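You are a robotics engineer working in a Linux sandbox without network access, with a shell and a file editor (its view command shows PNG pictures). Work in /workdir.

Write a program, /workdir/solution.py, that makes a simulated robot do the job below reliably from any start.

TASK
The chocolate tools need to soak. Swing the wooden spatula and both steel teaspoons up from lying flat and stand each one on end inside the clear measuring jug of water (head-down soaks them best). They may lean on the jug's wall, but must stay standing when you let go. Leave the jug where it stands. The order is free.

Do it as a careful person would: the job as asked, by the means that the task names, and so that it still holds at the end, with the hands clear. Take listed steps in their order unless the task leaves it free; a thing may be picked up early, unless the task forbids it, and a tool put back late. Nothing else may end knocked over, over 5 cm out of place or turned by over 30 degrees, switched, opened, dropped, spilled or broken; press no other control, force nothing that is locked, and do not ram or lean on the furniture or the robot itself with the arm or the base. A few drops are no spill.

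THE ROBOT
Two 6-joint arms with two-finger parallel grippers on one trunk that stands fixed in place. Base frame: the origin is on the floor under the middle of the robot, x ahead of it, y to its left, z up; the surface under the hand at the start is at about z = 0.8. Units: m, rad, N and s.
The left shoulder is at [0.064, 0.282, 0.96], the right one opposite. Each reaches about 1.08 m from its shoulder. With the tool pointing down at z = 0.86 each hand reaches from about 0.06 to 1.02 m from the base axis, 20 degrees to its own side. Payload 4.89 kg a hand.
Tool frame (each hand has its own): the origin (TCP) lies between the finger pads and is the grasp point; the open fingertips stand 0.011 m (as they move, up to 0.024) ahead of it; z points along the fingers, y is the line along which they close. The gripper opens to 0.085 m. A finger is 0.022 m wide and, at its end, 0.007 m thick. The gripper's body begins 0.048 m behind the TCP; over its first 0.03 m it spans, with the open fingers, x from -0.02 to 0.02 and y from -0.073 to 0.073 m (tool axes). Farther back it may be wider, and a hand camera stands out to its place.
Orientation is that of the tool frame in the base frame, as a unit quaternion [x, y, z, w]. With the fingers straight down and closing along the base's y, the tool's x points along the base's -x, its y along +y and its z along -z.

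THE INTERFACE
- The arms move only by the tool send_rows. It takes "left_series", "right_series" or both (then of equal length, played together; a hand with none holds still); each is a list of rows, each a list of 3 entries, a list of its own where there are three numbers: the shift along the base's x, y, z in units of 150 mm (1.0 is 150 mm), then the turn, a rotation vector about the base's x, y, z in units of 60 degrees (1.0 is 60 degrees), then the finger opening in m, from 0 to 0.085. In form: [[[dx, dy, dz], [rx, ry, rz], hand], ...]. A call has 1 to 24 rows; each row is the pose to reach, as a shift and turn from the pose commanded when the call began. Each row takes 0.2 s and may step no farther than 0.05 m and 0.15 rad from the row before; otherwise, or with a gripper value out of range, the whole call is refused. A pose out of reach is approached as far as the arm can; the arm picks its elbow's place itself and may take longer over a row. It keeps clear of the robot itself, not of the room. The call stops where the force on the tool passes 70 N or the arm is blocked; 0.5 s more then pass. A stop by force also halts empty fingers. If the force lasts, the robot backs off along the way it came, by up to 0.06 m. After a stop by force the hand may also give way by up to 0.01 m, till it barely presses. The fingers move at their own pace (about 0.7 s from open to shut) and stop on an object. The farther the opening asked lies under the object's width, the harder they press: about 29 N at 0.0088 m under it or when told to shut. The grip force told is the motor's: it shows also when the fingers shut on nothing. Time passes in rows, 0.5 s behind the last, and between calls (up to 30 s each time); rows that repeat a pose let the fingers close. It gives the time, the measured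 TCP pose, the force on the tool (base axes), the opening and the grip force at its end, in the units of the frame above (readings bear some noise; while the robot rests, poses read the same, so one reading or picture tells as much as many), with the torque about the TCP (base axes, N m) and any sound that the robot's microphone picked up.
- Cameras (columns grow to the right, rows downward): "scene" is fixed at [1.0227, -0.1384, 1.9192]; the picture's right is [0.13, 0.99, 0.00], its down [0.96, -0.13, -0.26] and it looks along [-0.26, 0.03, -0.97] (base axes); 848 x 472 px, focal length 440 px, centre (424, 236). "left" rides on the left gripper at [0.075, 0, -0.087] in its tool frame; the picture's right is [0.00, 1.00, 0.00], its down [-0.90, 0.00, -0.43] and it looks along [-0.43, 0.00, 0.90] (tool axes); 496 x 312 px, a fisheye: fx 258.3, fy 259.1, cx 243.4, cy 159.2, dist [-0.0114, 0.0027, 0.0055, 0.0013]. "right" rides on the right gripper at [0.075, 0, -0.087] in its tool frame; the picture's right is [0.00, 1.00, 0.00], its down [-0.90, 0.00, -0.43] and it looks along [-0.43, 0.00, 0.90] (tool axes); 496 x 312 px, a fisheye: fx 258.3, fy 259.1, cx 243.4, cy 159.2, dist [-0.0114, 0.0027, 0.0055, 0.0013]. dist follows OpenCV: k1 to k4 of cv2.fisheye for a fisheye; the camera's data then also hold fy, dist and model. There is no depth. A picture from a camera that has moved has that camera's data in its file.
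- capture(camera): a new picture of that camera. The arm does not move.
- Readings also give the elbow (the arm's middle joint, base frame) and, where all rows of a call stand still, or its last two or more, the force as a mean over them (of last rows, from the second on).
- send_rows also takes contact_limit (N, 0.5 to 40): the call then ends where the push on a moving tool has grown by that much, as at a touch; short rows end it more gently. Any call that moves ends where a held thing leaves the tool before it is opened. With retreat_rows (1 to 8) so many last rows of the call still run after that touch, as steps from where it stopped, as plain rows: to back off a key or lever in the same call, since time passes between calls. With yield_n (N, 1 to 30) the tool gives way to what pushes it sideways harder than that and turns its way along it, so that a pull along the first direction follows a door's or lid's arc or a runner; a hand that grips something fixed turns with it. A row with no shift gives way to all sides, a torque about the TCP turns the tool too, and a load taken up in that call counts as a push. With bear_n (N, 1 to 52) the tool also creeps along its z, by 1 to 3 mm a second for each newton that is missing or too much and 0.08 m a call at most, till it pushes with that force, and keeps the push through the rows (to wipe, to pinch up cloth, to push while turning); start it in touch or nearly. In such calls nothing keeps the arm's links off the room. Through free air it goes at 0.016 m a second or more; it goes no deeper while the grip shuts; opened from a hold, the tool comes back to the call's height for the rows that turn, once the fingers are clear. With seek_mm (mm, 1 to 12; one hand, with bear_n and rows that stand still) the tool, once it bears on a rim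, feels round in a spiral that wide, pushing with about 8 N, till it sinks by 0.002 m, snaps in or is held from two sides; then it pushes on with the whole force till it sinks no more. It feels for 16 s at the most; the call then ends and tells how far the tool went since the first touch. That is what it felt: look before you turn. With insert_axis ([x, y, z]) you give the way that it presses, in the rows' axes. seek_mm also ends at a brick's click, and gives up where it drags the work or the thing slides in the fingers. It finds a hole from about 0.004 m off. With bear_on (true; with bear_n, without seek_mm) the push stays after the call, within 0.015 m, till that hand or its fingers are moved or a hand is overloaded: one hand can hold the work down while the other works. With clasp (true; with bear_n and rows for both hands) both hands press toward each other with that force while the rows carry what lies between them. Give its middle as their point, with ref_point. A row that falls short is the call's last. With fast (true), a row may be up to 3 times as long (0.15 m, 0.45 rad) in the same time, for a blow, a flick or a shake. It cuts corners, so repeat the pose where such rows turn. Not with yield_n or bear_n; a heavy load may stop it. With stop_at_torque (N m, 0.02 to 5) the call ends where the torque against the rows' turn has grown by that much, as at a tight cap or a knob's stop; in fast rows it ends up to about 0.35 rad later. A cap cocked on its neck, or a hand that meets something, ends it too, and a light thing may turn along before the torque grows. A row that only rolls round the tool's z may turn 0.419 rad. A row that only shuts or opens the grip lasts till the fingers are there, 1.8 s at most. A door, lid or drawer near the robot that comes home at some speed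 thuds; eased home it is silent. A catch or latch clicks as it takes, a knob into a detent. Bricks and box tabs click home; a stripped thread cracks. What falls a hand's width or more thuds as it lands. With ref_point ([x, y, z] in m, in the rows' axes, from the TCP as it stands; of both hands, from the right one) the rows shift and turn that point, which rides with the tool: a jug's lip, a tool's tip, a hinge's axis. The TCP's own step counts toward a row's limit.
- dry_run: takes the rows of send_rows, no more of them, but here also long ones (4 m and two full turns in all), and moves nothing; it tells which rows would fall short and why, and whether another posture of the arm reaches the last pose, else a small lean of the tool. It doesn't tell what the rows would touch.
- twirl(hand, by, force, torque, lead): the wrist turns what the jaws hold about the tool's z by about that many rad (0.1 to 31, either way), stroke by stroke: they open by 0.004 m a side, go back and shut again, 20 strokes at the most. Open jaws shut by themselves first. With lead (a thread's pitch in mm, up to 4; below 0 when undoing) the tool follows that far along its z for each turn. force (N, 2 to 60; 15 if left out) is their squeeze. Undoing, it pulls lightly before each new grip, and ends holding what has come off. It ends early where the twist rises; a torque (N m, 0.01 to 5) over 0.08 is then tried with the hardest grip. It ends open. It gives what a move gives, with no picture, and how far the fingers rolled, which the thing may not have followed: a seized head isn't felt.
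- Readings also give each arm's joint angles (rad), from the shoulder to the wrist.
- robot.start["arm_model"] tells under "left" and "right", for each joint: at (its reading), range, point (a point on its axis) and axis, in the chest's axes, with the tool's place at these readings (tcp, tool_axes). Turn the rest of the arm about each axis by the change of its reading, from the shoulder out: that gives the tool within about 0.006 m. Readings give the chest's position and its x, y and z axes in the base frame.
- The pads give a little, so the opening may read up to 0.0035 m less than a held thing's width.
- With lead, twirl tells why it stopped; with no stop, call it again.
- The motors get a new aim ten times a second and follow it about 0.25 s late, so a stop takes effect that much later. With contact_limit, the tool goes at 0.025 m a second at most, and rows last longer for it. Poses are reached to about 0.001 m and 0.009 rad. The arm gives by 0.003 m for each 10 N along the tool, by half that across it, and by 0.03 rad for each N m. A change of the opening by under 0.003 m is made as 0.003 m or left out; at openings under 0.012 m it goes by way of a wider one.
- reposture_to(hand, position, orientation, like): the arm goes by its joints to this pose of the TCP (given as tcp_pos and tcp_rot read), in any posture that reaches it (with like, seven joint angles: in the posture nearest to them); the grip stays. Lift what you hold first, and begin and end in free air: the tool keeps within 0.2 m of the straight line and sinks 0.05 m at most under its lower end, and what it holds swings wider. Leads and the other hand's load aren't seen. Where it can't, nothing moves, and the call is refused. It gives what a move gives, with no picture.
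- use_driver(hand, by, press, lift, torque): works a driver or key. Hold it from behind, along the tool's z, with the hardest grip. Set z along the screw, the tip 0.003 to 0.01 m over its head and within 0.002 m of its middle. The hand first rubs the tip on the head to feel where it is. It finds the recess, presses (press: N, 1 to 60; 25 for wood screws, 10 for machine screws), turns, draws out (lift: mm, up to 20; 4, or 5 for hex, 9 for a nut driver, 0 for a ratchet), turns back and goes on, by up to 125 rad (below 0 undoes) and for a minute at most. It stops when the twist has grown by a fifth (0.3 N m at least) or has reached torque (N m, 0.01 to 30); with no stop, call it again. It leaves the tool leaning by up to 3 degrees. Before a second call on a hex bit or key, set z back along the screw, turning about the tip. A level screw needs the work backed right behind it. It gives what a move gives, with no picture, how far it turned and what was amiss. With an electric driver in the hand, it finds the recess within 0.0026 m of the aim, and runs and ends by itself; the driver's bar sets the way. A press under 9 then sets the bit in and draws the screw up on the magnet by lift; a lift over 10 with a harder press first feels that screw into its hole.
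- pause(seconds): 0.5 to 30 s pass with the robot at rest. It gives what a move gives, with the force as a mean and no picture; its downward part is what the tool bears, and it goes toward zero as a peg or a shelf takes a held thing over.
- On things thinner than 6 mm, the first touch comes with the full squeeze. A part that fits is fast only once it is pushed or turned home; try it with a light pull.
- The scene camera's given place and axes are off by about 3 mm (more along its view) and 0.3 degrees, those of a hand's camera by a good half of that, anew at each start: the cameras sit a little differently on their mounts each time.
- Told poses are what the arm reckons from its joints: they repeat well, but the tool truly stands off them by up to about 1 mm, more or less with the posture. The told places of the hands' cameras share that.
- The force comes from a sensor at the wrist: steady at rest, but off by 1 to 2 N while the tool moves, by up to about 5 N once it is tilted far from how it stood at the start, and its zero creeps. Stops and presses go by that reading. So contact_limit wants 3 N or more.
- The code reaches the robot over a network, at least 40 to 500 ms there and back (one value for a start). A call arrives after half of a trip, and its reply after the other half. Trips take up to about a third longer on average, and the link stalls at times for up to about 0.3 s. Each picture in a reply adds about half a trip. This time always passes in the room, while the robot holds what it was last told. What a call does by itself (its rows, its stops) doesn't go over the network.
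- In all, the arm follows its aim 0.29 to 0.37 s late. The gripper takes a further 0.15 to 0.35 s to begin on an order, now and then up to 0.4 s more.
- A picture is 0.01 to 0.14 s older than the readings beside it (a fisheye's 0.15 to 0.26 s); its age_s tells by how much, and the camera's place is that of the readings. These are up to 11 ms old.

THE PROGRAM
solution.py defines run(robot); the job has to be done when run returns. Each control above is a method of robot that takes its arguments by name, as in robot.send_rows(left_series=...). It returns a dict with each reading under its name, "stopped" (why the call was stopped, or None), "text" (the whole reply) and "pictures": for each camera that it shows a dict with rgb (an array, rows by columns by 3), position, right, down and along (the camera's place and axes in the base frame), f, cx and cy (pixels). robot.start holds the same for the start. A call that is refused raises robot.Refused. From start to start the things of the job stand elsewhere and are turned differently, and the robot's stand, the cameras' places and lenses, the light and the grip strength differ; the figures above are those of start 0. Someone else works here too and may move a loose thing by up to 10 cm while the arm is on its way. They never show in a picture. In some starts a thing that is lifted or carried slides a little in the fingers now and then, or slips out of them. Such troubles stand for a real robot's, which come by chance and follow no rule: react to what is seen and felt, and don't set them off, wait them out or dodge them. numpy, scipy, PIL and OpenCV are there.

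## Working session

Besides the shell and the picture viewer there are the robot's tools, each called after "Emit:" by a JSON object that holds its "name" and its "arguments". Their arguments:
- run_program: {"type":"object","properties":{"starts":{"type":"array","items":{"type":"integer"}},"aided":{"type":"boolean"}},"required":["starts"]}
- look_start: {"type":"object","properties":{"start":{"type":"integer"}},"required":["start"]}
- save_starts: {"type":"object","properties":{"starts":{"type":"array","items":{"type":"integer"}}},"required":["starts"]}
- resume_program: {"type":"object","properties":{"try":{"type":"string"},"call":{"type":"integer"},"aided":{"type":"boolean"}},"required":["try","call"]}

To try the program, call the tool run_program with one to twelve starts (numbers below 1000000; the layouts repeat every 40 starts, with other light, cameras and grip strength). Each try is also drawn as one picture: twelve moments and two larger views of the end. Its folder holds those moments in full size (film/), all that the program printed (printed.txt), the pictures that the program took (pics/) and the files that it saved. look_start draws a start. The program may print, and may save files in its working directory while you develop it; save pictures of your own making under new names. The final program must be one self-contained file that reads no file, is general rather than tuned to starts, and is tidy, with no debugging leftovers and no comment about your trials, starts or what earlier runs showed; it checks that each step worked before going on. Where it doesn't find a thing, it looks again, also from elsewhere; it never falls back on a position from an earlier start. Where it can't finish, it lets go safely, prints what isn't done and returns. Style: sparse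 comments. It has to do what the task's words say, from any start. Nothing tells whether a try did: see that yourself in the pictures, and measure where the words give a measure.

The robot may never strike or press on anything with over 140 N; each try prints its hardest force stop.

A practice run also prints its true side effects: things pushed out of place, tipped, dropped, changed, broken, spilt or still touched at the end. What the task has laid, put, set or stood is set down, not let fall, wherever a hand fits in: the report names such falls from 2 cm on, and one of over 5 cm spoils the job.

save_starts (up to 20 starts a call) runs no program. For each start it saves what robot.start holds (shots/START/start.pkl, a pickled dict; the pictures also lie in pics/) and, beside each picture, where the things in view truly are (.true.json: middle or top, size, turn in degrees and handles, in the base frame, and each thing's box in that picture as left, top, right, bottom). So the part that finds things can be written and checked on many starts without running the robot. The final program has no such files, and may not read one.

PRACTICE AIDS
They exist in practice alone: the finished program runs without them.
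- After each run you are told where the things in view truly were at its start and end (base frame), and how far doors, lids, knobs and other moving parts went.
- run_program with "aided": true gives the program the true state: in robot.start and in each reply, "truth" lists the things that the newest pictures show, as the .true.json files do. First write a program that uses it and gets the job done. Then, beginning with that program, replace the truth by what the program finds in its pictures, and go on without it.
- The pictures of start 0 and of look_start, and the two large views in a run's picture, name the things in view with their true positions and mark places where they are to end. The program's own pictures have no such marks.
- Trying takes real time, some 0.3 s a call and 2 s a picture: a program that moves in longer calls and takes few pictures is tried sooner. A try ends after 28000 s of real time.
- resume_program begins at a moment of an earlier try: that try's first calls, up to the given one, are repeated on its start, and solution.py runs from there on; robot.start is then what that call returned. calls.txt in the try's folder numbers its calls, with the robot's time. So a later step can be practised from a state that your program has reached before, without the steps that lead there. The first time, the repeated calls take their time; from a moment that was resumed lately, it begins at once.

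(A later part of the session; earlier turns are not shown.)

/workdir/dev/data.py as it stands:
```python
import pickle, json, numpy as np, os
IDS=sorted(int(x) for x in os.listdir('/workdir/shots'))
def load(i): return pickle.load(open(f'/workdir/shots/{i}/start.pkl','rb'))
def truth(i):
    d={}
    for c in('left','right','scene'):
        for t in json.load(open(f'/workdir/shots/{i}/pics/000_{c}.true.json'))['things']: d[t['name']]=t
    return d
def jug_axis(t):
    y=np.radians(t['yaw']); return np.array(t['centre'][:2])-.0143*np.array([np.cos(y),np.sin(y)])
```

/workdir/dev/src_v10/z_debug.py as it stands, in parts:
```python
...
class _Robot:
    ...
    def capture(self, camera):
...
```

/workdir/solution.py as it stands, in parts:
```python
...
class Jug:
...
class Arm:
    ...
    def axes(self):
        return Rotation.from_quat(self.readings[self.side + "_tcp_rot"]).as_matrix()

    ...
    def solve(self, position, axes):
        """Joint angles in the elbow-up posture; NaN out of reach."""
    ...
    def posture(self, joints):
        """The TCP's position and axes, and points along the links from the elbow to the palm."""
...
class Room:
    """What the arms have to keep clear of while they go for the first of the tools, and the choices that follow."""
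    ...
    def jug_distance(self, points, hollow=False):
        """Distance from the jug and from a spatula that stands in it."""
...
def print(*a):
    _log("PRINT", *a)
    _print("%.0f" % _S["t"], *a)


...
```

```bash
cd /workdir/dev; cat src/z_debug.py | head -150; cat t49.py; cat story.py
```

```text
import pickle as _pickle, sys as _sys, time as _time
_S = {"truth": {}, "n": 0, "t": 0}
_NAMES = {"teaspoon": "R", "stirring spoon": "L", "wooden spatula": "W", "measuring jug": "J"}


def _log(*a):
    with open("log.txt", "a") as f:
        _print("%6.1f" % _S["t"], *a, file=f)


def _note(r):
    _S["t"] = r.get("time", _S["t"])
    for t in r.get("truth") or []:
        k = _NAMES.get(t["name"])
        if k:
            _S["truth"][k] = t


def _stack():
    f, names = _sys._getframe(2), []
    while f:
        if isinstance(f.f_locals.get("self"), Job) and not f.f_code.co_name.startswith("<"):
            names.append(f.f_code.co_name)
        f = f.f_back
    return "/".join(n for n in names[::-1] if n not in ("run", "stand_next", "wrapper", "view", "close_view"))


class _Robot:
    def __init__(self, robot):
        self._r, self.start, self.Refused = robot, robot.start, robot.Refused
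        self._last = dict(robot.start)
        _note(robot.start)

    def send_rows(self, **k):
        side = "left" if "left_series" in k else "right"
        try:
            r = self._r.send_rows(**k)
        except self.Refused as e:
            _log("REFUSED", e)
            raise
        _note(r)
        self._last = r
        _log("  rows", _stack(), side[0], len(k[side + "_series"]), r[side + "_tcp_pos"], "gap", r[side + "_finger_gap"],
             "F", r[side + "_wrist_force"], "TOUCH" if "tool changed" in (r["stopped"] or "") else (r["stopped"] or "")[:110], "SOUND " + str(r.get("sound")) if r.get("sound") else "")
        return r

    def capture(self, camera):
        r = self._r.capture(camera=camera)
        _note(r)
        _S["n"] += 1
        now = {_NAMES[t["name"]]: t for t in r.get("truth") or [] if t["name"] in _NAMES}
        _pickle.dump(dict(camera=camera, picture=r["pictures"][camera], readings={k: v for k, v in self._last.items() if k not in ("pictures", "truth")},
                          truth=dict(_S["truth"]), now=now, tag=_stack(), extra=_S.get("extra"), start={k: self.start[k] for k in ("arm_model", "chest position")}),
                     open("c%03d.pkl" % _S["n"], "wb"))
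        _log("PIC", _S["n"], camera, _stack(), " ".join("%s%s y%d t%d z%s" % (k, t["centre"], t["yaw"], t["tilt"], t["foot_top_z"]) for k, t in now.items()))
        return r

    def __getattr__(self, name):
        def call(**k):
            r = getattr(self._r, name)(**k)
            _note(r)
            if "time" in r:
                self._last = r
            return r
        return call


def _show(x):
    if isinstance(x, (list, tuple)):
        return "[" + ", ".join(_show(y) for y in x) + "]"
    if isinstance(x, (Lying, Jug)):
        return "%s(%.3f %.3f y%.0f s%.2f)" % (x.shape.name if isinstance(x, Lying) else "jug", *x.position[:2], np.degrees(x.yaw), x.score)
    if isinstance(x, Pick):
        _S["extra"] = (x.arm.side, x.grip.shape.name, x.grip.station, x.grip.tilt, x.grip.reverse)
        return "%s(%s u%.3f tilt%.0f rev%d skew%.0f c%.2f)" % (type(x.grip).__name__, x.arm.side, x.grip.station, np.degrees(x.grip.tilt), x.grip.reverse, np.degrees(x.skew), x.cost) + (" beside %.3f" % x.grip.beside if isinstance(x.grip, Hook) else "")
    if isinstance(x, Rake):
        return "rake(%s z%s stroke%s c%.2f)" % (x.position.round(3), x.axes[:, 2].round(2), x.stroke.round(3), x.cost)
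    if isinstance(x, Stand):
        return "stand(side%.0f %s z%s c%.2f)" % (np.degrees(x.side), x.position.round(4), x.axes[:, 2].round(2), x.cost)
    if isinstance(x, (float, np.floating)):
        return "%.3f" % x
    if isinstance(x, np.ndarray):
        return str(x.round(3).tolist())
    return type(x).__name__ if isinstance(x, (Grip, Arm)) else str(x)


def _trace(cls, name, cut=None):
    if not hasattr(cls, name):
        return
    plain = getattr(cls, name)

    def wrapper(self, *a, **k):
        t = _time.time()
        out = plain(self, *a, **k)
        if name != "stand" or _sys._getframe(1).f_code.co_name not in ("plan", "finals", "<listcomp>"):
            _log(name.upper(), _show(out[:cut] if cut else out), "%.1fs" % (_time.time() - t))
        return out
    setattr(cls, name, wrapper)


_trace(TopView, "find_tools", 4)
_trace(TopView, "find_jug")
_trace(TopView, "find_slip")
_trace(TopView, "find_standing")
for _n in ("plan", "stand", "rake"):
    _trace(Room, _n)
for _n in ("survey", "water", "look_in_jug", "spot_again"):
    _trace(Job, _n)
_print = print
_plain_send = Arm.send


def _send(self, positions, axes, opening=None, **options):
    job = _S.get("job")
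    if job and job.room:
        try:
            P, A = np.array([self.position, *positions]), np.array([self.axes, *axes])
            P, A = np.vstack([P, (P[1:] + P[:-1]) / 2]), np.vstack([A, (A[1:] + A[:-1]) / 2])
            wide = max(self.opening, opening or 0)
            pts = np.vstack([hand_points(wide, 0.004), job.taken[0].held() if self.holds else NOTHING])
            h = job.room.jug_distance(carried(P, A, pts), hollow=True).min()
            l = np.nanmin(job.room.jug_distance(self.posture(self.solve(P, A))[2]).min(-1)) - self.LINK_RADIUS
            if min(h, l) < 0.022:
                _log("NEAR", _stack(), "hand %.0f links %.0f" % (1000 * h, 1000 * l))
        except Exception as e:
            _log("NEAR?", e)
    return _plain_send(self, positions, axes, opening, **options)


Arm.send = _send


def print(*a):
    _log("PRINT", *a)
    _print("%.0f" % _S["t"], *a)


def run(robot):
    robot = _Robot(robot)
    _S["job"] = Job(robot)
    _S["job"].run()
    robot.capture(camera="scene")
import glob,re,sys,collections
by=collections.defaultdict(list)
for d in sorted(glob.glob('/workdir/runs/%s*'%sys.argv[1])):
    for l in open(d+'/log.txt'):
        if 'NEAR?' in l: print(d,l)
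        m=re.search(r'(\S+) NEAR (\S*) hand (\S+) links (\S+)',l)
        if m: by[m.group(2)].append((min(float(m.group(3)),float(m.group(4))),m.group(3),m.group(4),d[18:],m.group(1)))
for k,v in sorted(by.items()):
    v.sort(); print(k,len(v),' '.join('h%s/l%s(%s@%s)'%x[1:] for x in v[:4]))
import sys,glob,re
for r in sys.argv[1:]:
  for d in sorted(glob.glob(f'/workdir/runs/{r}*')):
    print('=====',d)
    for l in open(d+'/log.txt'):
        l=l.rstrip()
        if ' PLAN ' in l or 'PRINT' in l or ' WATER ' in l or 'FIND_SLIP' in l or 'FIND_STANDING' in l or ' drag ' in l or 'LOOK_IN' in l: print(l[:150])
        elif 'rows' in l and (re.search(r'pinch . 1 .* gap 0\.0(0|1[0-4])',l) or 'left the tool' in l or '/lower' in l): print(re.sub(r' F \[.*?\]','',l)[:110])
        elif 'PIC' in l and ('put_in' in l or ' scene  ' in l):
            p=l.split(); print(' '.join(p[:3]),p[4][-18:],' '.join('%s(%s y%s t%s %s)'%m for m in re.findall(r'([LRW])\[(.*?)\] y(\S+) t(\S+) z\[(.*?)\]',l) if float(m[4].split(',')[1])>.83))
```

```bash
cd /workdir/dev; cat src/b_see.py
```

```text
# ---------------------------------------------------------------- seeing

def project(picture, points):
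    """Pixel coordinates of base-frame points."""
    d = (points - picture["position"]) @ np.array([picture["right"], picture["down"], picture["along"]]).T
    if picture.get("model") == "fisheye":
        off = np.hypot(d[..., 0], d[..., 1]) + 1e-9
        angle = np.arctan2(off, d[..., 2])
        scale = angle * np.polyval([*picture["dist"][::-1], 1], angle ** 2) / off
    else:
        scale = 1 / np.maximum(d[..., 2], 1e-3)
    return np.stack([picture["cx"] - 0.5 + picture["f"] * scale * d[..., 0],
                     picture["cy"] - 0.5 + picture.get("fy", picture["f"]) * scale * d[..., 1]], -1)


def pixels(image, uv, outside=0):
    uv = uv.astype(np.float32)
    return cv2.remap(image, uv[..., 0], uv[..., 1], cv2.INTER_LINEAR, borderValue=outside)


def silhouette(picture, centres, radii):
    """The pixels that these balls cover."""
    mask = np.zeros(picture["rgb"].shape[:2], np.uint8)
    depths = (centres - picture["position"]) @ np.array(picture["along"])
    for pixel, depth, radius in zip(project(picture, centres), depths, radii):
        if depth > 1.3 * radius:
            cv2.circle(mask, tuple(int(c) for c in pixel), int(picture["f"] * radius / depth) + 2, 1, -1)
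    return mask > 0


def seen_from(picture, origin, axes):
    """The picture as if a tool at this pose lay flat at the origin of the table."""
    turned = {name: np.array(picture[name]) @ axes for name in ("right", "down", "along")}
    return {**picture, **turned, "position": (picture["position"] - origin) @ axes + TABLE * UP}


def correlation(values, model, shrink=0.01):
    """Row-wise correlation with a model over the values that are not NaN, shrunk where they vary little."""
    seen = np.isfinite(values)
    count = np.maximum(seen.sum(-1, keepdims=True), 1)
    a = np.where(seen, values - np.nansum(values, -1, keepdims=True) / count, 0)
    b = seen * (model - (seen * model).sum(-1, keepdims=True) / count)
    spread = np.sqrt(((a * a).sum(-1) + shrink * count[..., 0]) * ((b * b).sum(-1) + 1e-6))
    return (a * b).sum(-1) / spread


def climb(score, start, steps, rounds):
    """Pattern search with shrinking steps."""
    best, steps = np.array(start, float), np.array(steps, float)
    pattern = grid(*[(-1, -0.5, 0, 0.5, 1)] * len(best))
    for _ in range(rounds):
        trials = best + pattern * steps
        values = score(trials)
        best, steps = trials[values.argmax()], steps * 0.6
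    return best, values.max()


def channels(rgb):
    """Lightness, yellowness and redness."""
    r, g, b = np.moveaxis(np.log(rgb.astype(np.float32) + 8), -1, 0)
    return np.array([(r + g + b) / 3, (r + g) / 2 - b, r - g - 0.25 * (g - b)])


class TopView:
    """A picture laid flat on the table, with maps of its edges and of how it differs from bare wood."""

    def __init__(self, picture, low, high, cell):
        self.picture, self.low, self.cell = picture, np.array(low[:2], float), cell
        self.camera = np.array(picture["position"])
        x, y = np.meshgrid(np.arange(low[0], high[0], cell), np.arange(low[1], high[1], cell), indexing="ij")
        self.places = np.stack([x, y, np.full_like(x, TABLE)], -1)
        self.pixel = max(cell, np.linalg.norm(self.places.mean((0, 1)) - self.camera) / picture["f"])
        uv = project(picture, self.places)
        self.seen = ndimage.binary_erosion(pixels(np.float32(~picture["hidden"]), uv) > 0.99, iterations=3)
        self.rgb = pixels(picture["rgb"], uv)
        self.colour = channels(self.rgb)
        wood = channels(self.background(0.11))
        self.light, self.yellow, self.red = self.colour - wood
        steel = np.maximum(-self.yellow / np.maximum(wood[1], 0.12), -1.1 * self.light - 0.15)
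        self.maps = {"steel": self.masked(np.clip(steel, 0, 0.9)),
                     "red": self.masked(np.clip(12 * self.red, -0.6, 1.2))}
        self.grey = self.masked(self.smooth(-self.colour[1] - 0.5 * self.colour[0], max(0.0015, self.pixel) / 2))
        self.edges = self.edge_field()
        oddness = np.maximum(np.abs(self.yellow), 0.4 * np.abs(self.light))
        self.busy = np.float32(np.clip(3 * oddness - 0.2, 0, 1) * self.seen)

    def masked(self, values):
        return np.where(self.seen, values, np.nan).astype(np.float32)

    def smooth(self, values, size):
        return cv2.GaussianBlur(np.nan_to_num(values), (0, 0), size / self.cell)

    def background(self, size):
        step = max(1, round(size / self.cell / 30))
        small = self.rgb[::step, ::step].copy()
        seen = self.seen[::step, ::step]
        if seen.any():
            small[~seen] = np.median(small[seen], 0)
        return cv2.resize(cv2.medianBlur(small, round(size / self.cell / step) | 1), self.rgb.shape[1::-1])

    def edge_field(self):
        """Cosine and sine of twice the edge direction, faded where there is only grain."""
        gx, gy = np.gradient([weight * self.smooth(c, 0.5 * self.pixel)
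                              for weight, c in zip((1, 1, 2), self.colour)], axis=(1, 2))
        xx, yy, xy = (self.smooth((a * b).sum(0), 0.6 * self.pixel) for a, b in ((gx, gx), (gy, gy), (gx, gy)))
        grain = np.percentile((xx + yy)[self.seen], 25) if self.seen.any() else 1.0
        return np.array([yy - xx, -2 * xy]) / (xx + yy + 5 * grain + 1e-12) * self.seen

    def on_table(self, points):
        """Where the camera sees these points against the table."""
        ray = points - self.camera
        return self.camera[:2] + ray[..., :2] * (TABLE - self.camera[2]) / np.minimum(ray[..., 2:], -1e-3)

    def at(self, values, points, outside=np.nan):
        cells = ((self.on_table(points) - self.low) / self.cell)[..., ::-1]
        return pixels(values, cells.reshape(-1, cells.shape[-2], 2), outside).reshape(cells.shape[:-1])

    def edge_match(self, points, angles):
        cos, sin = (self.at(field.astype(np.float32), points, 0) for field in self.edges)
        return (cos * np.cos(2 * angles) + sin * np.sin(2 * angles)).mean(-1)

    def outline_search(self, points, angles, beside, yaws, count):
        """The best poses (x, y, yaw) of an outline anywhere in the view."""
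        level, step = points[:, 2].mean(), round(0.004 / self.cell)
        scale = (self.camera[2] - TABLE) / (self.camera[2] - TABLE - level)
        fields = [self.smooth(field, 0.002)[::step, ::step].astype(np.float32) for field in self.edges]
        weights = np.concatenate([1.5 - np.cos(angles) ** 8, 0.7 * (np.cos(angles) ** 8 - 1.5)])
        points, angles = np.vstack([points, beside]), np.tile(angles, 2)
        half = int(np.linalg.norm(points[:, :2], axis=1).max() * scale / (step * self.cell)) + 2
        best, best_yaw = np.full(fields[0].shape, -np.inf), np.zeros(fields[0].shape)
        for yaw in yaws:
            cells = np.rint((points @ level_axes(yaw).T)[:, :2] * scale / (step * self.cell)).astype(int) + half
            score = 0
            for field, wave in zip(fields, (np.cos, np.sin)):
                kernel = np.zeros((2 * half + 1, 2 * half + 1), np.float32)
                np.add.at(kernel, tuple(cells.T), wave(2 * (angles + yaw)) * weights)
                score = score + cv2.filter2D(field, -1, kernel, borderType=cv2.BORDER_CONSTANT)
            best_yaw[score > best] = yaw
            best = np.maximum(best, score)
        top = best == ndimage.maximum_filter(best, 7)
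        order = np.argsort(-best[top])[:count]
        places = self.camera[:2] + (self.places[::step, ::step][top][order, :2] - self.camera[:2]) / scale
        return np.column_stack([places, best_yaw[top][order]])

    def part_match(self, shape, part, position, axes, unseen):
        """How well a stretch of a tool shows at each of these poses; what is out of view counts as given."""
        (edge, angles, beside), (patch, cover) = shape.outline(*part), shape.patch(*part, 1.7 * self.pixel)
        colours = self.at(self.maps[shape.colour], carried(position, axes, patch))
        share = np.isfinite(colours).mean(-1)
        edges = self.edge_match(carried(position, axes, edge), angles + bearing(axes[..., 0])[:, None])
        match = ((1 - shape.trust) * np.minimum(edges / np.maximum(share, 0.3), 1)
                 + shape.trust * correlation(colours, cover)
                 - 0.4 * self.at(self.busy, carried(position, axes, beside), 0.3).mean(-1))
        weight = np.minimum(1, 1.6 * share)
        return weight * match + (1 - weight) * unseen

    def tool_match(self, shape, poses):
        def match(position, axes):
            each = [self.part_match(shape, part, position, axes, unseen)
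                    for part, unseen in zip(shape.parts, (0.3, 0.3, 0.0))]
            return 0.35 * np.mean(each, 0) + 0.35 * np.min(each, 0) + 0.3 * each[-1]

        places, flat = np.column_stack([poses[:, :2], np.full(len(poses), TABLE)]), level_axes(poses[:, 2])
        if shape is SPATULA:
            return match(places, flat)
        # Unlike a tray's rim, a teaspoon's neck has wood on both sides.
        beside = [self.at(self.maps["steel"], carried(places, flat, BESIDE_NECK * [1, side, 1])) for side in (-1, 1)]
        return (np.maximum(match(places, flat), match(places + 0.015 * UP, flat @ FACE_DOWN) - 0.04)
                - 0.26 * np.nan_to_num(beside).mean(-1).max(0))

    def find_tools(self, shape):
        """Tools of one shape, the best match first."""
        score = partial(self.tool_match, shape)
        poses = self.outline_search(*shape.outline(), np.arange(0, 2 * np.pi, 0.007 / shape.end), 500)
        poses = poses[np.argsort(-np.maximum(score(poses), score(poses + [0, 0, np.pi])))[:30]]
        nudges = grid((0,), (-0.002, 0, 0.002), np.array([-0.0025, 0, 0.0025, np.pi * shape.end]) / shape.end)
        trials = np.array([pose + np.column_stack([nudges[:, 1:2] * heading(pose[2] + np.pi / 2)[:2], nudges[:, 2]])
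                           for pose in poses])
        values = np.array([score(trial) for trial in trials])
        found = []
        for i in np.argsort(-values.max(1))[:8]:
            pose = trials[i, values[i].argmax()]
            pose, value = climb(score, pose, (0.005, 0.005, 0.004 / shape.end), 5)
            found.append(Lying(shape, np.array([*pose[:2], TABLE]), wrap(pose[2]), value))
        found.sort(key=lambda tool: -tool.score)
        return [tool for i, tool in enumerate(found) if all(apart(tool, other) > 0.02 for other in found[:i])]

    def find_slip(self, shape, station):
        """How far a tool that should lie at the origin has slid toward its head and pivoted about a station."""
        def score(trials):
            slide, pivot, yaw = trials.T
            axes = Rotation.from_euler("ZY", np.column_stack([yaw, pivot])).as_matrix()
            position = [station, 0, TABLE] + (slide - station)[:, None] * axes[..., 0]
            match = self.part_match(shape, shape.parts[-1], position, axes, 0.2)
            return match - 6 * np.abs(slide) - 0.7 * np.abs(pivot) - 5 * yaw ** 2

        trials = grid(np.arange(-0.024, 0.01, 0.004), np.radians(range(-6, 19, 2)), np.radians((-2, 0, 2)))
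        return climb(score, trials[score(trials).argmax()], (0.004, 0.02, 0.02), 4)[0][:2]

    def circle_match(self, places, radius, level, contrast):
        """How clearly a level circle shows about each place, greyer inside than out."""
        angles = np.linspace(0, 2 * np.pi, 90, endpoint=False)
        ring, width = heading(angles), max(0.0015, self.pixel)
        centre = np.column_stack([places, np.full(len(places), level)])[:, None]
        inner, outer = (self.at(self.grey, centre + ring * (radius + side * width)) for side in (-1, 1))
        step = np.nan_to_num(np.tanh((inner - outer) / contrast)).mean(1)
        return (step + self.edge_match(centre + ring * radius, angles + np.pi / 2)) / 2

    def water_match(self, places):
        return self.circle_match(places, WATER_RADIUS, JUG_WATER, 0.1)

    def shows_water(self, place):
        """Whether the water's edge shows about a place, as far as it lies in view."""
        edge = place + WATER_RADIUS * heading(COMPASS) + (JUG_WATER - TABLE) * UP
        in_view = np.isfinite(self.at(self.grey, edge)).mean()
        return climb(self.water_match, place[:2], (0.005, 0.005), 4)[1] >= 0.26 * in_view

    def find_jug(self):
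        """The place at which both the water's edge and the rim show best."""
        def score(places):
            water, rim = self.water_match(places), self.circle_match(places, RIM_RADIUS, JUG_RIM, 0.05)
            return 0.4 * water + 0.2 * rim + 0.4 * np.minimum(water, rim)

        angles = np.linspace(0, 2 * np.pi, 90, endpoint=False)
        edge = heading(angles) * WATER_RADIUS + (JUG_WATER - TABLE) * UP
        places = self.outline_search(edge, angles + np.pi / 2, edge - 0.025 * heading(angles), [0], 40)[:, :2]
        place, value = max((climb(score, place, (0.006, 0.006), 5) for place in places[np.argsort(-score(places))[:6]]),
                           key=lambda found: found[1])
        position = np.array([*place, TABLE])
        return Jug(position, self.handle_yaw(position), value)

    def behind(self, jug, points, radius):
        """Which of these places on the table the jug covers in the picture."""
        centres = self.on_table(jug.position + np.linspace(0, JUG_RIM - TABLE, 4)[:, None] * UP)
        return np.linalg.norm(points[..., None, :2] - centres, axis=-1).min(-1) < radius

    def handle_yaw(self, position):
        """The direction in which the jug's handle shows best as a bar with two edges."""
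        bar = np.array([[r, 0, 0.132] for r in np.arange(0.066, 0.094, 0.002)])
        strip = [carried(position, level_axes(COMPASS), bar + [0, v, 0]) for v in (-0.015, -0.009, 0, 0.009, 0.015)]
        grey = self.masked(self.smooth(-self.colour[1], 0.0025))
        left, middle, right = (self.at(grey, points) for points in strip[::2])
        paler = np.nan_to_num(np.tanh((2 * middle - left - right - 0.7 * np.abs(left - right)) / 0.15)).mean(1)
        edges = np.minimum(*(self.edge_match(points, COMPASS[:, None]) for points in strip[1::2]))
        return COMPASS[np.argmax(paler + edges)]

    def find_standing(self, shape, jug, sides):
        """The side on which a handle shows best as it leans from the jug's floor to its wall, and the match."""
        def score(trials):
            out, across, side = trials.T[..., None]
            foot = out[..., None] * heading(side) + across[..., None] * heading(side + np.pi / 2)
            way = (RIM_RADIUS - 0.006) * heading(side) - foot
            way[..., 2] = np.sqrt(np.minimum(4 * shape.end ** 2 - dot(way, way), (JUG_RIM - JUG_FLOOR) ** 2))
            length = np.linspace(shape.end - shape.parts[-1][0], 0.135, 20)[:, None]
            middle = jug.position + (JUG_FLOOR - TABLE) * UP + foot + length * unit(way)
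            wide = shape.width(shape.end - length) * unit(np.cross(way, UP))
            angles = bearing(np.gradient(self.on_table(middle), axis=1))
            edges = [self.edge_match(middle + sign * wide, angles) for sign in (-1, 1)]
            return (np.min(edges, 0) + np.mean(edges, 0)) / 2

        trials = grid((-0.035, -0.015, 0.005, 0.02), span(0.03, 0.003), sides)
        best, value = climb(score, trials[score(trials).argmax()], (0.005, 0.0015, 0.01), 3)
        return best[2], value

    def front_edge(self, before):
        """The table's near edge: the clearest long step from floor to wood in front of a given x."""
        step = np.diff(self.smooth(self.colour[0] + 2 * self.colour[1], 0.003), axis=0)
        step = np.sort(np.where(self.seen[1:] & self.seen[:-1], np.abs(step), 0), axis=1)
        strength = step[:, step.shape[1] // 2:step.shape[1] * 3 // 4].mean(1)
        x = self.places[1:, 0, 0]
        return x[np.where(x < before - 0.04, strength, -1).argmax()]

    def clutter(self):
        """Places that are not bare wood."""
        light, yellow, _ = self.colour - channels(self.background(0.3))
        odd = ((np.abs(self.yellow) > 0.13) | (np.abs(self.light) > 0.22) | (np.abs(self.red) > 0.08)
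               | (yellow < -0.2) | (light < -0.5))
        return ndimage.binary_closing(odd & self.seen, iterations=2)
```

```bash
cd /workdir/dev; grep -n -B12 -A12 "did not meet the table" ../runs/034_start285/log.txt | cut -c1-200 | head -80; echo; grep -n -B10 -A8 "no clear way" ../runs/034_start284/log.txt | cut -c1-220; cat ../runs/034_start285/printed.txt
```

```text
92- 165.4 FIND_TOOLS [teaspoon(0.926 -0.109 y163 s0.83), teaspoon(0.677 0.170 y-84 s0.52), teaspoon(0.539 0.162 y142 s0.45), teaspoon(0.675 0.210 y89 s0.44)] 2.4s
93- 165.4 SURVEY teaspoon(0.926 -0.109 y163 s0.83) 7.6s
94- 165.4 PLAN [Grip(right u0.003 tilt25 rev1 skew50 c1.73), teaspoon(0.712 -0.040 y80 s1.00)] 4.5s
95- 179.3   rows take/hover_over/go r 19 [0.9217, -0.1082, 0.9276] gap 0.0852 F [-1.1, -1.2, -0.8]  
96- 180.4 PIC 11 right take/hover_over L[0.847, -0.268, 0.872] y173 t78 z[0.801, 0.942] J[0.816, -0.284, 0.872] y-74 t0 z[0.8, 0.945] R[0.926, -0.11, 0.807] y165 t18 z[0.796, 0.819] W[0.679, 0.247, 0.
97- 180.4 FIND_TOOLS [teaspoon(0.923 -0.110 y165 s0.85), teaspoon(0.834 -0.082 y-20 s0.36), teaspoon(1.092 0.022 y-99 s0.32), teaspoon(1.046 0.072 y-153 s0.32)] 1.6s
98- 180.4 SPOT_AGAIN teaspoon(0.923 -0.110 y165 s0.85) 1.6s
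99- 183.5   rows take/pick_up r 1 [0.9222, -0.1084, 0.9276] gap 0.0711 F [-1.2, -1.0, -0.9]  
100- 184.8   rows take/pick_up r 2 [0.9201, -0.1099, 0.8762] gap 0.0711 F [-0.8, -0.8, -0.6]  
101- 186.1   rows take/pick_up r 2 [0.9225, -0.1073, 0.8447] gap 0.0711 F [-1.3, -0.9, -0.4]  
102- 186.1 NEAR take/pick_up hand 41 links 0
103- 190.3   rows take/pick_up r 17 [0.9258, -0.1086, 0.8255] gap 0.0711 F [-0.8, -0.7, -0.8]  
104: 190.3 PRINT Trying again: the fingers did not meet the table
105- 190.3 NEAR clear_hands/withdraw/rise hand 42 links 11
106- 192.4   rows clear_hands/withdraw/rise r 6 [0.9319, -0.0858, 0.8903] gap 0.0711 F [-1.2, -0.8, -1.2]  
107- 197.5   rows clear_hands/withdraw/park r 21 [0.4837, -0.5991, 1.1801] gap 0.0711 F [-0.2, 0.2, 0.2]  
108- 198.6 PIC 12 scene survey L[0.848, -0.266, 0.872] y172 t78 z[0.801, 0.942] J[0.817, -0.282, 0.872] y-74 t0 z[0.8, 0.945] R[0.926, -0.11, 0.807] y165 t18 z[0.796, 0.819] W[0.679, 0.247, 0.806] y93
109- 198.6 FIND_JUG jug(0.814 -0.267 y285 s0.48) 0.1s
110- 198.6 FIND_TOOLS [spatula(0.677 0.251 y92 s0.68), spatula(0.622 -0.191 y-97 s0.31), spatula(0.674 0.219 y-89 s0.30), spatula(1.042 0.435 y-148 s0.30)] 2.0s
111- 198.6 FIND_TOOLS [teaspoon(0.926 -0.109 y163 s0.83), teaspoon(0.677 0.170 y-84 s0.54), teaspoon(0.540 0.162 y142 s0.45), teaspoon(0.536 -0.014 y-143 s0.44)] 2.5s
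112- 198.6 SURVEY teaspoon(0.926 -0.109 y163 s0.83) 7.7s
113- 198.6 PLAN [Hook(left u0.046 tilt35 rev0 skew132 c0.23) beside 0.000, teaspoon(0.876 -0.109 y163 s1.00)] 3.5s
114- 212.3   rows take/hover_over/go l 21 [0.8627, -0.056, 0.9266] gap 0.0339 F [-1.1, 2.6, -0.4]  
115- 214.0   rows take/hover_over/go l 1 [0.8629, -0.0556, 0.9266] gap 0.0852 F [-1.1, 2.5, -0.4]  
116- 215.1 PIC 13 left take/hover_over L[0.848, -0.266, 0.872] y172 t78 z[0.801, 0.942] J[0.817, -0.282, 0.872] y-74 t0 z[0.8, 0.945] R[0.926, -0.11, 0.807] y165 t18 z[0.796, 0.819] W[0.679, 0.247, 0.

122- 229.5   rows put_in/lower l 24 [0.6377, -0.1827, 0.9943] gap 0.012 F [0.7, -3.1, 0.0] TOUCH 
123- 230.9 PIC 15 left put_in/lower L[0.73, -0.163, 0.872] y153 t78 z[0.802, 0.942] J[0.689, -0.154, 0.872] y-140 t0 z[0.8, 0.945] R[0.7, -0.108, 0.872] y-89 t79 z[0.802, 0.942] W[0.659, -0.17, 0.951] y32 t98 z[0.803, 1.
124- 230.9 NEAR put_in/let_go hand 4 links 97
125- 232.7   rows put_in/let_go l 1 [0.6377, -0.1827, 0.9943] gap 0.012 F [0.5, -2.6, -0.4]  
126- 232.7 NEAR put_in/let_go hand 4 links 97
127- 234.3   rows put_in/let_go l 1 [0.6377, -0.1827, 0.9943] gap 0.0456 F [0.3, -3.1, -0.6]  
128- 234.3 NEAR put_in/let_go hand -13 links -8
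129- 237.1   rows put_in/let_go l 7 [0.5607, -0.2277, 1.0453] gap 0.0456 F [0.7, -2.8, -1.3]  
130- 238.5 PIC 16 left put_in/let_go L[0.73, -0.163, 0.872] y153 t78 z[0.802, 0.942] J[0.689, -0.154, 0.872] y-140 t0 z[0.8, 0.945] R[0.7, -0.108, 0.872] y-89 t79 z[0.802, 0.942] W[0.658, -0.174, 0.951] y38 t99 z[0.803, 
131- 238.5 FIND_STANDING [3.735, 0.937] 0.0s
132: 238.5 PRINT Backing off: no clear way for the left arm
133- 238.5 NEAR clear_hands hand 18 links 57
134- 241.2   rows clear_hands l 3 [0.5601, -0.2276, 1.0943] gap 0.0456 F [0.5, -3.0, -0.8]  
135- 241.2 NEAR clear_hands/withdraw/park hand 8 links 61
136- 247.5   rows clear_hands/withdraw/park l 24 [0.342, 0.4681, 1.282] gap 0.0456 F [0.5, -0.2, -0.4]  
137- 250.0   rows clear_hands/withdraw/park l 6 [0.4847, 0.599, 1.1799] gap 0.0456 F [-0.3, 0.0, -0.5]  
138- 250.0 PRINT The spatula and both teaspoons stand in the jug.
139- 250.0 PIC 17 scene  L[0.73, -0.163, 0.872] y153 t78 z[0.802, 0.942] J[0.689, -0.154, 0.872] y-140 t0 z[0.8, 0.945] R[0.7, -0.108, 0.872] y-89 t79 z[0.802, 0.942] W[0.658, -0.174, 0.951] y38 t99 z[0.803, 1.099]
190 Trying again: the fingers did not meet the table
402 The spatula and both teaspoons stand in the jug.
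```

```bash
cd /workdir/dev; cat lib.py | head -40; cat > t51.py <<'E'
import sys,pickle,numpy as np
sys.path.insert(0,'/workdir')
import solution as S
from scipy.spatial.transform import Rotation
c=pickle.load(open('/workdir/runs/034_start285/c011.pkl','rb'))
class R: start=c['start']
rd=dict(c['readings'])
arm=S.Arm(R,'right',rd)
print(arm.position,arm.axes.round(2),c['now']['J'])
P=np.array([0.9258,-0.1086,0.8255])
j=arm.solve(P,arm.axes); print(j)
_,_,links=arm.posture(j)
jug=S.Jug(np.array([0.816,-0.284,0.8]),np.radians(-74))
room=S.Room.__new__(S.Room); room.jug=jug; room.standing=[]
d=room.jug_distance(links)
for i,(l,x) in enumerate(zip(links,d)): print(i,l.round(3),round(x,3))
E
python t51.py; grep -n "^ *19[0-9]\|^ *18[0-9]" ../runs/034_start285/calls.txt | head; ls ../runs/034_start285 ../runs/034_start285/film; sed -n 1,200p ../runs/034_start285/calls.txt | grep -n "18[0-9]\.\|19[0-9]\." | cut -c1-250
```

```text
from data import *
import glob, types
for f in sorted(glob.glob('/workdir/dev/src/[a-y]_*.py')): exec(compile(open(f).read(),f,'exec'))
def truth_things(T):
    t=T['measuring jug']; jug=Jug(np.array([*jug_axis(t),TABLE]),np.radians(t['yaw']))
    return jug,[Lying(SPOON if 'spoon' in n else SPATULA,np.array([*T[n]['centre'][:2],TABLE]),np.radians(T[n]['yaw'])) for n in ('teaspoon','stirring spoon','wooden spatula')]
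def offline(i):
    st=load(i); rob=types.SimpleNamespace(start=st); rd=dict(st); arms=[Arm(rob,s,rd) for s in('left','right')]
    v=TopView({**st['pictures']['scene'],'hidden':np.zeros(st['pictures']['scene']['rgb'].shape[:2],bool)},(.36,-.7),(1.3,.75),.002); jug,tools=truth_things(truth(i))
    return arms,v,jug,tools

def hid(d):
    rob=types.SimpleNamespace(start=d['start']); return {**d['picture'],'hidden':np.any([silhouette(d['picture'],*Arm(rob,s,d['readings']).balls()) for s in('left','right')],0)}
[ 0.9217 -0.1085  0.9277] [[ 0.76  0.55  0.36]
 [ 0.5  -0.84  0.24]
 [ 0.43 -0.   -0.9 ]] {'name': 'measuring jug', 'centre': [0.816, -0.284, 0.872], 'size': [0.173, 0.12, 0.145], 'yaw': -74.0, 'tilt': 0, 'foot_top_z': [0.8, 0.945], 'handles': [[0.839, -0.361, 0.88]]}
[0.15092361 1.03295503 0.99410383 2.43275964 1.3890169  2.74807119]
0 [ 0.421 -0.365  1.178] 0.415
1 [ 0.446 -0.361  1.165] 0.388
2 [ 0.471 -0.358  1.153] 0.36
3 [ 0.495 -0.354  1.141] 0.332
4 [ 0.52  -0.35   1.128] 0.305
5 [ 0.545 -0.346  1.116] 0.277
6 [ 0.57  -0.343  1.104] 0.25
7 [ 0.595 -0.339  1.091] 0.223
8 [ 0.62  -0.335  1.079] 0.196
9 [ 0.644 -0.331  1.067] 0.17
10 [ 0.669 -0.327  1.054] 0.144
11 [ 0.694 -0.324  1.042] 0.119
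12 [ 0.719 -0.32   1.03 ] 0.095
13 [ 0.744 -0.316  1.017] 0.075
14 [ 0.769 -0.312  1.005] 0.06
15 [ 0.771 -0.327  1.005] 0.06
16 [ 0.767 -0.298  1.005] 0.06
17 [ 0.762 -0.268  1.005] 0.06
18 [ 0.758 -0.239  1.005] 0.062
19 [ 0.753 -0.209  1.005] 0.065
20 [ 0.749 -0.18   1.005] 0.077
21 [ 0.73  -0.183  0.997] 0.079
22 [ 0.758 -0.178  1.009] 0.078
23 [ 0.785 -0.174  1.021] 0.086
24 [ 0.812 -0.17   1.033] 0.096
25 [ 0.839 -0.166  1.044] 0.111
26 [ 0.832 -0.171  1.062] 0.124
27 [ 0.843 -0.164  1.036] 0.105
28 [ 0.853 -0.157  1.01 ] 0.091
29 [ 0.863 -0.15   0.984] 0.085
30 [ 0.874 -0.143  0.958] 0.088
31 [ 0.884 -0.136  0.931] 0.1
180:180 305.1 s send_rows
181:181 305.2 s dry_run
182:182 306.6 s send_rows
183:183 306.7 s dry_run
184:184 308.1 s send_rows
185:185 308.2 s dry_run
186:186 311.4 s send_rows
187:187 312.5 s pause
188:188 312.6 s capture
189:189 312.9 s dry_run
../runs/034_start285:
c001.pkl
c002.pkl
c003.pkl
c004.pkl
c005.pkl
c006.pkl
c007.pkl
c008.pkl
c009.pkl
c010.pkl
c011.pkl
c012.pkl
c013.pkl
c014.pkl
c015.pkl
c016.pkl
c017.pkl
c018.pkl
c019.pkl
c020.pkl
c021.pkl
c022.pkl
c023.pkl
c024.pkl
c025.pkl
calls.txt
film
film.png
log.txt
pics
printed.txt
solution.py

../runs/034_start285/film:
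00_0s.png
01_28s.png
02_53s.png
03_72s.png
04_103s.png
05_134s.png
06_166s.png
07_199s.png
08_241s.png
09_282s.png
10_344s.png
11_402s.png
105:105 180.4 s pause
106:106 180.5 s capture
107:107 183.5 s send_rows
108:108 183.6 s dry_run
109:109 184.8 s send_rows
110:110 184.9 s dry_run
111:111 186.1 s send_rows
112:112 186.2 s dry_run
113:113 190.3 s send_rows
114:114 190.4 s dry_run
115:115 192.4 s send_rows
116:116 192.6 s dry_run
117:117 197.5 s send_rows
118:118 198.6 s pause
119:119 198.7 s capture
```

```bash
cd /workdir; cp solution.py dev/solution_debug_v10.py; cat > solution.py <<'E'
import pickle
def run(robot):
    print({k: v for k, v in robot.start.items() if k not in ("pictures", "arm_model")})
    r = robot.pause(seconds=1)
    print(r["text"])
    r = robot.capture(camera="scene")
    r = robot.capture(camera="right")
    r = robot.capture(camera="left")
E
```

```text
(no output)
```

Emit:
{"name": "resume_program", "arguments": {"try": "034_start285", "call": 113, "aided": true}}

```text
start 285: the program ran to its end; ended at 193 s after 4 calls; force stops 0; side effects: measuring jug is still touched; picture: runs/035_start285/film.png
truly, at the start (base frame, m): stirring spoon middle [0.979, 0.176, 0.807], turned -165.0 degrees; measuring jug middle [0.816, -0.284, 0.872], turned -74.0 degrees; teaspoon middle [0.964, -0.135, 0.807], turned 166.0 degrees; wooden spatula middle [0.679, 0.247, 0.806], turned 93.0 degrees
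truly, at the end (base frame, m): stirring spoon middle [0.846, -0.269, 0.872], turned 172.0 degrees; measuring jug middle [0.816, -0.284, 0.873], turned -74.0 degrees; teaspoon middle [0.926, -0.11, 0.807], turned 165.0 degrees; wooden spatula middle [0.679, 0.247, 0.806], turned 93.0 degrees; near right dipped cookie middle [1.065, -0.04, 0.804], turned -90.0 degrees; small glass bowl of sprinkles middle [1.013, 0.027, 0.815], turned -90.0 degrees; sheet of baking paper middle [1.07, -0.006, 0.8], its own corners [[0.927, 0.074, 0.8], [0.928, -0.085, 0.8], [1.213, -0.085, 0.8], [1.212, 0.074, 0.8]], 100% lying open; sprinkled dipped cookie middle [1.069, 0.021, 0.804], turned -90.0 degrees; far right dipped cookie middle [1.13, -0.049, 0.804], turned -90.0 degrees; flat clear gift bag middle [0.992, -0.335, 0.801], its own corners [[0.909, -0.266, 0.802], [0.902, -0.395, 0.803], [1.081, -0.405, 0.801], [1.088, -0.275, 0.801]], 100% lying open; far left dipped cookie middle [1.135, 0.014, 0.804], turned -90.0 degrees; standing clear gift bag middle [1.205, -0.33, 0.85]; hardened drop of chocolate middle [1.014, 0.248, 0.801], turned -90.0 degrees; hardened drop of chocolate middle [0.995, 0.262, 0.801], turned -90.0 degrees; flat clear gift bag middle [0.997, -0.485, 0.801], its own corners [[0.906, -0.427, 0.802], [0.915, -0.556, 0.802], [1.094, -0.544, 0.801], [1.085, -0.414, 0.801]], 100% lying open
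g paper', 'centre': [1.07, -0.006, 0.8], 'corners': [[1.213, -0.085, 0.8], [1.212, 0.074, 0.8], [0.927, 0.074, 0.8], [0.928, -0.085, 0.8]], 'top_z': 0.8, 'own_corners': [[0.927, 0.074, 0.8], [0.928, -0.085, 0.8], [1.213, -0.085, 0.8], [1.212, 0.074, 0.8]], 'lies_open': 1.0}, {'name': 'sprinkled dipped cookie', 'centre': [1.069, 0.021, 0.804], 'size': [0.053, 0.055, 0.008], 'yaw': -90.0, 'tilt': 0, 'foot_top_z': [0.8, 0.808]}, {'name': 'far right dipped cookie', 'centre': [1.13, -0.049, 0.804], 'size': [0.057, 0.056, 0.008], 'yaw': -90.0, 'tilt': 0, 'foot_top_z': [0.8, 0.808]}, {'name': 'flat clear gift bag', 'centre': [0.992, -0.335, 0.801], 'corners': [[1.088, -0.275, 0.801], [0.909, -0.266, 0.802], [0.902, -0.395, 0.803], [1.081, -0.405, 0.801]], 'top_z': 0.803, 'own_corners': [[0.909, -0.266, 0.802], [0.902, -0.395, 0.803], [1.081, -0.405, 0.801], [1.088, -0.275, 0.801]], 'lies_open': 1.0}, {'name': 'far left dipped cookie', 'centre': [1.135, 0.014, 0.804], 'size': [0.057, 0.057, 0.008], 'yaw': -90.0, 'tilt': 0, 'foot_top_z': [0.8, 0.808]}, {'name': 'standing clear gift bag', 'centre': [1.205, -0.33, 0.85], 'corners': [[1.244, -0.369, 0.8], [1.235, -0.284, 0.91], [1.166, -0.291, 0.8], [1.175, -0.376, 0.91]], 'top_z': 0.91}, {'name': 'flat clear gift bag', 'centre': [0.997, -0.485, 0.801], 'corners': [[1.094, -0.544, 0.801], [1.085, -0.414, 0.801], [0.906, -0.427, 0.802], [0.915, -0.556, 0.802]], 'top_z': 0.803, 'own_corners': [[0.906, -0.427, 0.802], [0.915, -0.556, 0.802], [1.094, -0.544, 0.801], [1.085, -0.414, 0.801]], 'lies_open': 1.0}]}
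time: 191.9
left_tcp_pos: [0.4819, 0.5988, 1.1799]
left_tcp_rot: [-0.343, 0.939, -0.001, 0.001]
left_wrist_force: [0.0, 0.1, -0.4]
left_mean force: [-0.11, 0.23, -0.4]
left_ft_torque: [-0.02, -0.01, 0.02]
left_finger_gap: 0.0339
left_gripper_force: 0.1
left_joint angles: [-0.696, -0.12, 0.0, 1.59, 1.471, 1.569, 0.003]
left_elbow: [0.0248, 0.382, 1.3821]
right_tcp_pos: [0.9257, -0.1084, 0.8255]
right_tcp_rot: [0.93, 0.293, 0.214, -0.061]
right_wrist_force: [-0.9, -0.6, -0.8]
right_mean force: [-0.88, -0.69, -0.8]
right_ft_torque: [0.13, -0.16, 0.02]
right_finger_gap: 0.0711
right_gripper_force: 0.1
right_joint angles: [0.15, 1.035, 0.0, 0.997, 2.443, 1.388, 2.721]
right_elbow: [0.4201, -0.3579, 1.1772]
the right forearm leant on something, up to 55 N
chest position: [-0.0011, 0.0002, 0.9599]
chest axes: [[1.0, 0.0, 0.0014], [0.0, 1.0, -0.0003], [-0.0014, 0.0003, 1.0]]
hardest press of base, trunk or arm so far: 55 N
```

```bash
cd /workdir; ls runs/035_start285 runs/035_start285/pics runs/035_start285/film; grep -l "leant" runs/*/printed.txt runs/*/log.txt 2>/dev/null | head
```

```text
runs/035_start285:
calls.txt
film
film.png
pics
printed.txt
solution.py

runs/035_start285/film:
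00_0s.png
01_22s.png
02_33s.png
03_60s.png
04_72s.png
05_87s.png
06_103s.png
07_117s.png
08_134s.png
09_164s.png
10_185s.png
11_193s.png

runs/035_start285/pics:
138_scene.json
138_scene.png
139_right.json
139_right.png
140_left.json
140_left.png
runs/035_start285/printed.txt
```

View /workdir/runs/035_start285/film.png

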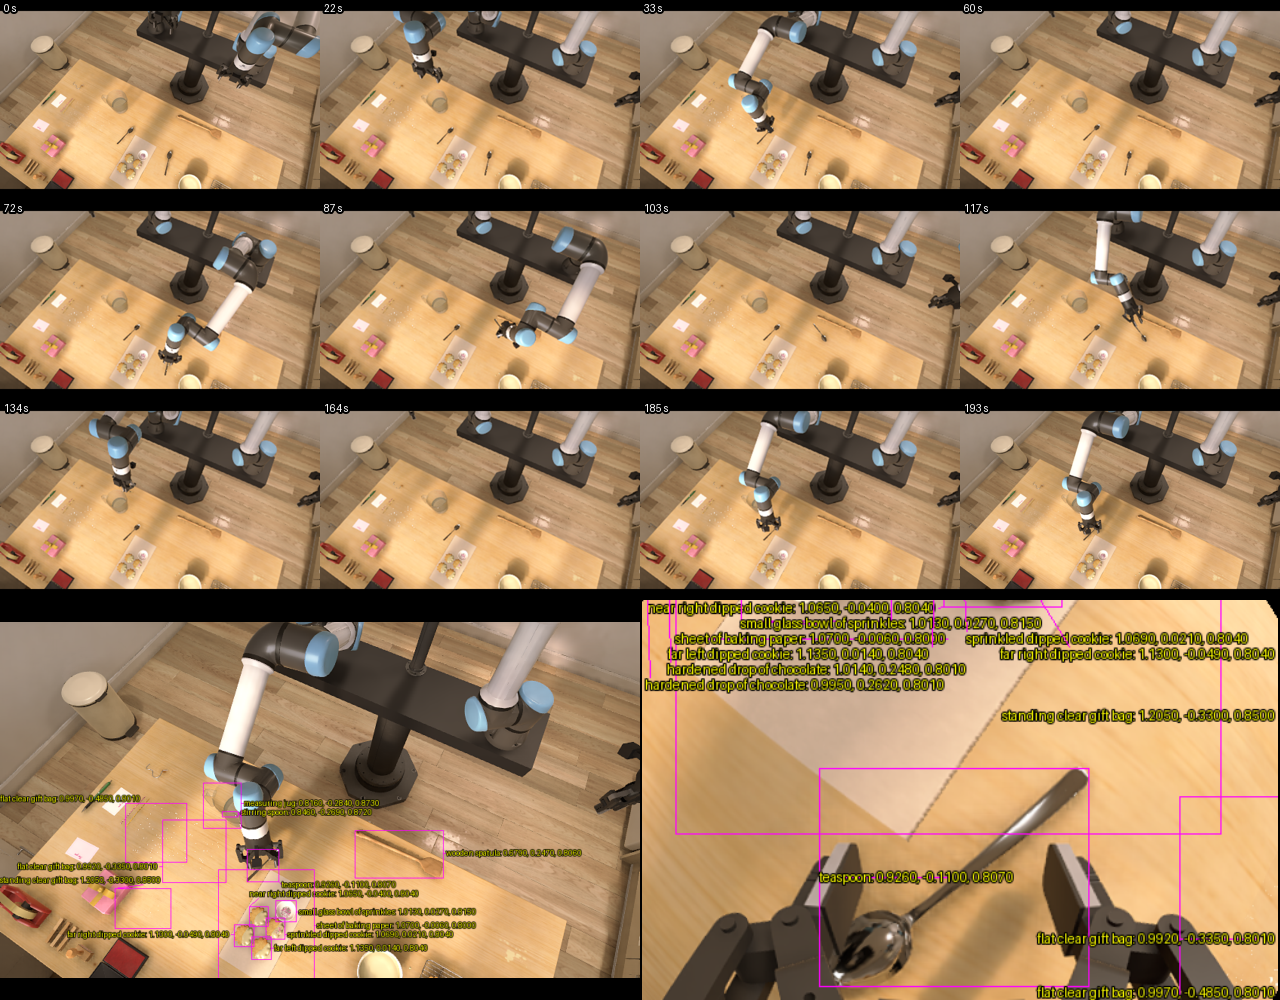

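```bash
cd /workdir/dev; cp -r src src_v11_before; cat evalplan.py; cat t48.py; cat ed.py; grep -n "LINK_RADIUS" src/*.py t4*.py t5*.py evalplan.py
```

```text
from lib import *
import time,sys
ids=[int(a) for a in sys.argv[1:]] or range(20)
for i in ids:
    arms,v,jug,tools=offline(i)
    t=time.time(); room=Room(v,jug,[],tools); 
    print(i,'jug',jug.position[:2].round(2),'front %.2f'%room.front)
    for tool in tools:
        room=Room(v,jug,[],[tool]+[o for o in tools if o is not tool]); t=time.time()
        pick,spot=room.plan(arms,tool,room.finals(arms,tool.shape),0.9)
        s='   %-8s %s yaw %4.0f  '%(tool.shape.name,tool.position[:2].round(2),np.degrees(tool.yaw))
        if pick is None: print(s,'NONE',round(time.time()-t,1)); continue
        s+='cost %.2f %-5s u %.3f tilt %3.0f rev %d skew %3.0f'%(pick.cost,pick.arm.side,pick.grip.station+getattr(pick.grip,"beside",0)*100,np.degrees(pick.grip.tilt),pick.grip.reverse,np.degrees(pick.skew))
        if spot: s+=' -> spot %s %4.0f'%(spot.position[:2].round(2),np.degrees(spot.yaw))
        else:
            st=room.stand(pick.arm,pick.grip); s+=' stand side %.0f cost %.2f'%(np.degrees(st.side),st.cost)
        print(s,'%.1fs'%(time.time()-t))
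# plans and routes for tools lying near the jug
from lib import *
import sys,time
def at(arm,joints,opening):
    p,a,_=arm.posture(joints); arm.readings[arm.side+'_tcp_pos']=p; arm.readings[arm.side+'_tcp_rot']=Rotation.from_matrix(a).as_quat(); arm.opening=opening
def try_route(room,arm,goal,held):
    try: path=room.route(arm,goal,held)
    except Interrupted: return 'FAIL'
    l,h,_,_=room.clearance(arm,path,np.vstack([hand_points(arm.opening,.004),held]))
    return '%d'%(1000*min(l.min(),h.min()))
rng=np.random.default_rng(int(sys.argv[1]))
for n in range(int(sys.argv[2])):
    i=int(rng.integers(20)); arms,v,jug,tools=offline(i)
    shape=SPOON if rng.random()<.75 else SPATULA
    room=Room(v,jug,[],tools); want=rng.uniform(0,.07)
    for _ in range(20000):
        tool=Lying(shape,jug.position+rng.uniform(.04,.28)*heading(rng.uniform(0,7)),rng.uniform(-3.14,3.14))
        g=np.linalg.norm((tool.points-jug.position)[:,:2],axis=1).min()-BASE_RADIUS
        if abs(g-want)<.003 and g>0 and tool.points[:,0].min()>room.front+.01 and room.lookup(room.to_solid,tool.points).min()>.01: break
    else: continue
    room=Room(v,jug,[],[tool]+tools)
    room.others=[]; t=time.time()
    finals=room.finals(arms,shape); pick,spot=room.plan(arms,tool,finals,.9)
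    s='%2d %-8s gap %2.0f at %4.0f rel %4.0f hd %4.0f'%(i,shape.name,g*1e3,np.degrees(bearing(tool.position-jug.position)),np.degrees(wrap(tool.yaw-bearing(tool.position-jug.position))),np.degrees(wrap(jug.yaw-bearing(tool.position-jug.position))))
    if pick is None: print(s,'NONE',flush=True); continue
    arm=pick.arm; p,a=pick.pose(tool); up=room.way_up(tool.points)
    s+=' %s c%.2f u%.3f t%.0f'%('hook' if isinstance(pick.grip,Hook) else 'relay' if spot else 'direct',pick.cost,pick.grip.station,np.degrees(pick.grip.tilt))
    at(arm,arm.home,WIDE); hov=arm.solve(p+pick.grip.hover(a,up),a); s+=' in '+try_route(room,arm,hov,NOTHING)
    at(arm,hov,WIDE); s+=' home '+try_route(room,arm,arm.home,NOTHING)
    at(arm,arm.solve(p+LIFT*up,a),0.0); held=pick.grip.held()
    if isinstance(pick.grip,Hook): s+=' out '+try_route(room,arm,arm.home,NOTHING)
    elif spot:
        q,b=pick.grip.pose(spot.position,level_axes(spot.yaw)); s+=' out '+try_route(room,arm,arm.solve(q+LIFT*room.way_up(spot.points),b),held)
    else:
        st=room.stand(arm,pick.grip); yaw=st.side+np.pi*(st.axes[:,0]@heading(st.side)<0)
        g=arm.solve(*room.lookouts(arm,yaw,held)[0]); s+=' out '+try_route(room,arm,g,held)
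        at(arm,g,0.0); s+=' above '+try_route(room,arm,arm.solve(st.position+ABOVE_JUG,st.axes),held)
        s+=' back '+try_route(room,arm,arm.solve(p+LIFT*up,a),held)
    print(s,'%.1fs'%(time.time()-t),flush=True)
def sub(p,*pairs):
    p='/workdir/dev/src/'+p
    s=open(p).read()
    for a,b in pairs:
        assert s.count(a)==1,(p,a,s.count(a))
        s=s.replace(a,b)
    open(p,'w').write(s)
src/c_arm.py:60:    LINK_RADIUS = 0.048
src/d_plan.py:201:        return (self.jug_distance(links).min(-1) - arm.LINK_RADIUS, self.jug_distance(points, hollow).min(-1),
src/d_plan.py:202:                links - arm.LINK_RADIUS * UP, points)
src/d_plan.py:219:        links = links - arm.LINK_RADIUS * UP
src/z_debug.py:124:            l = np.nanmin(job.room.jug_distance(self.posture(self.solve(P, A))[2]).min(-1)) - self.LINK_RADIUS
```

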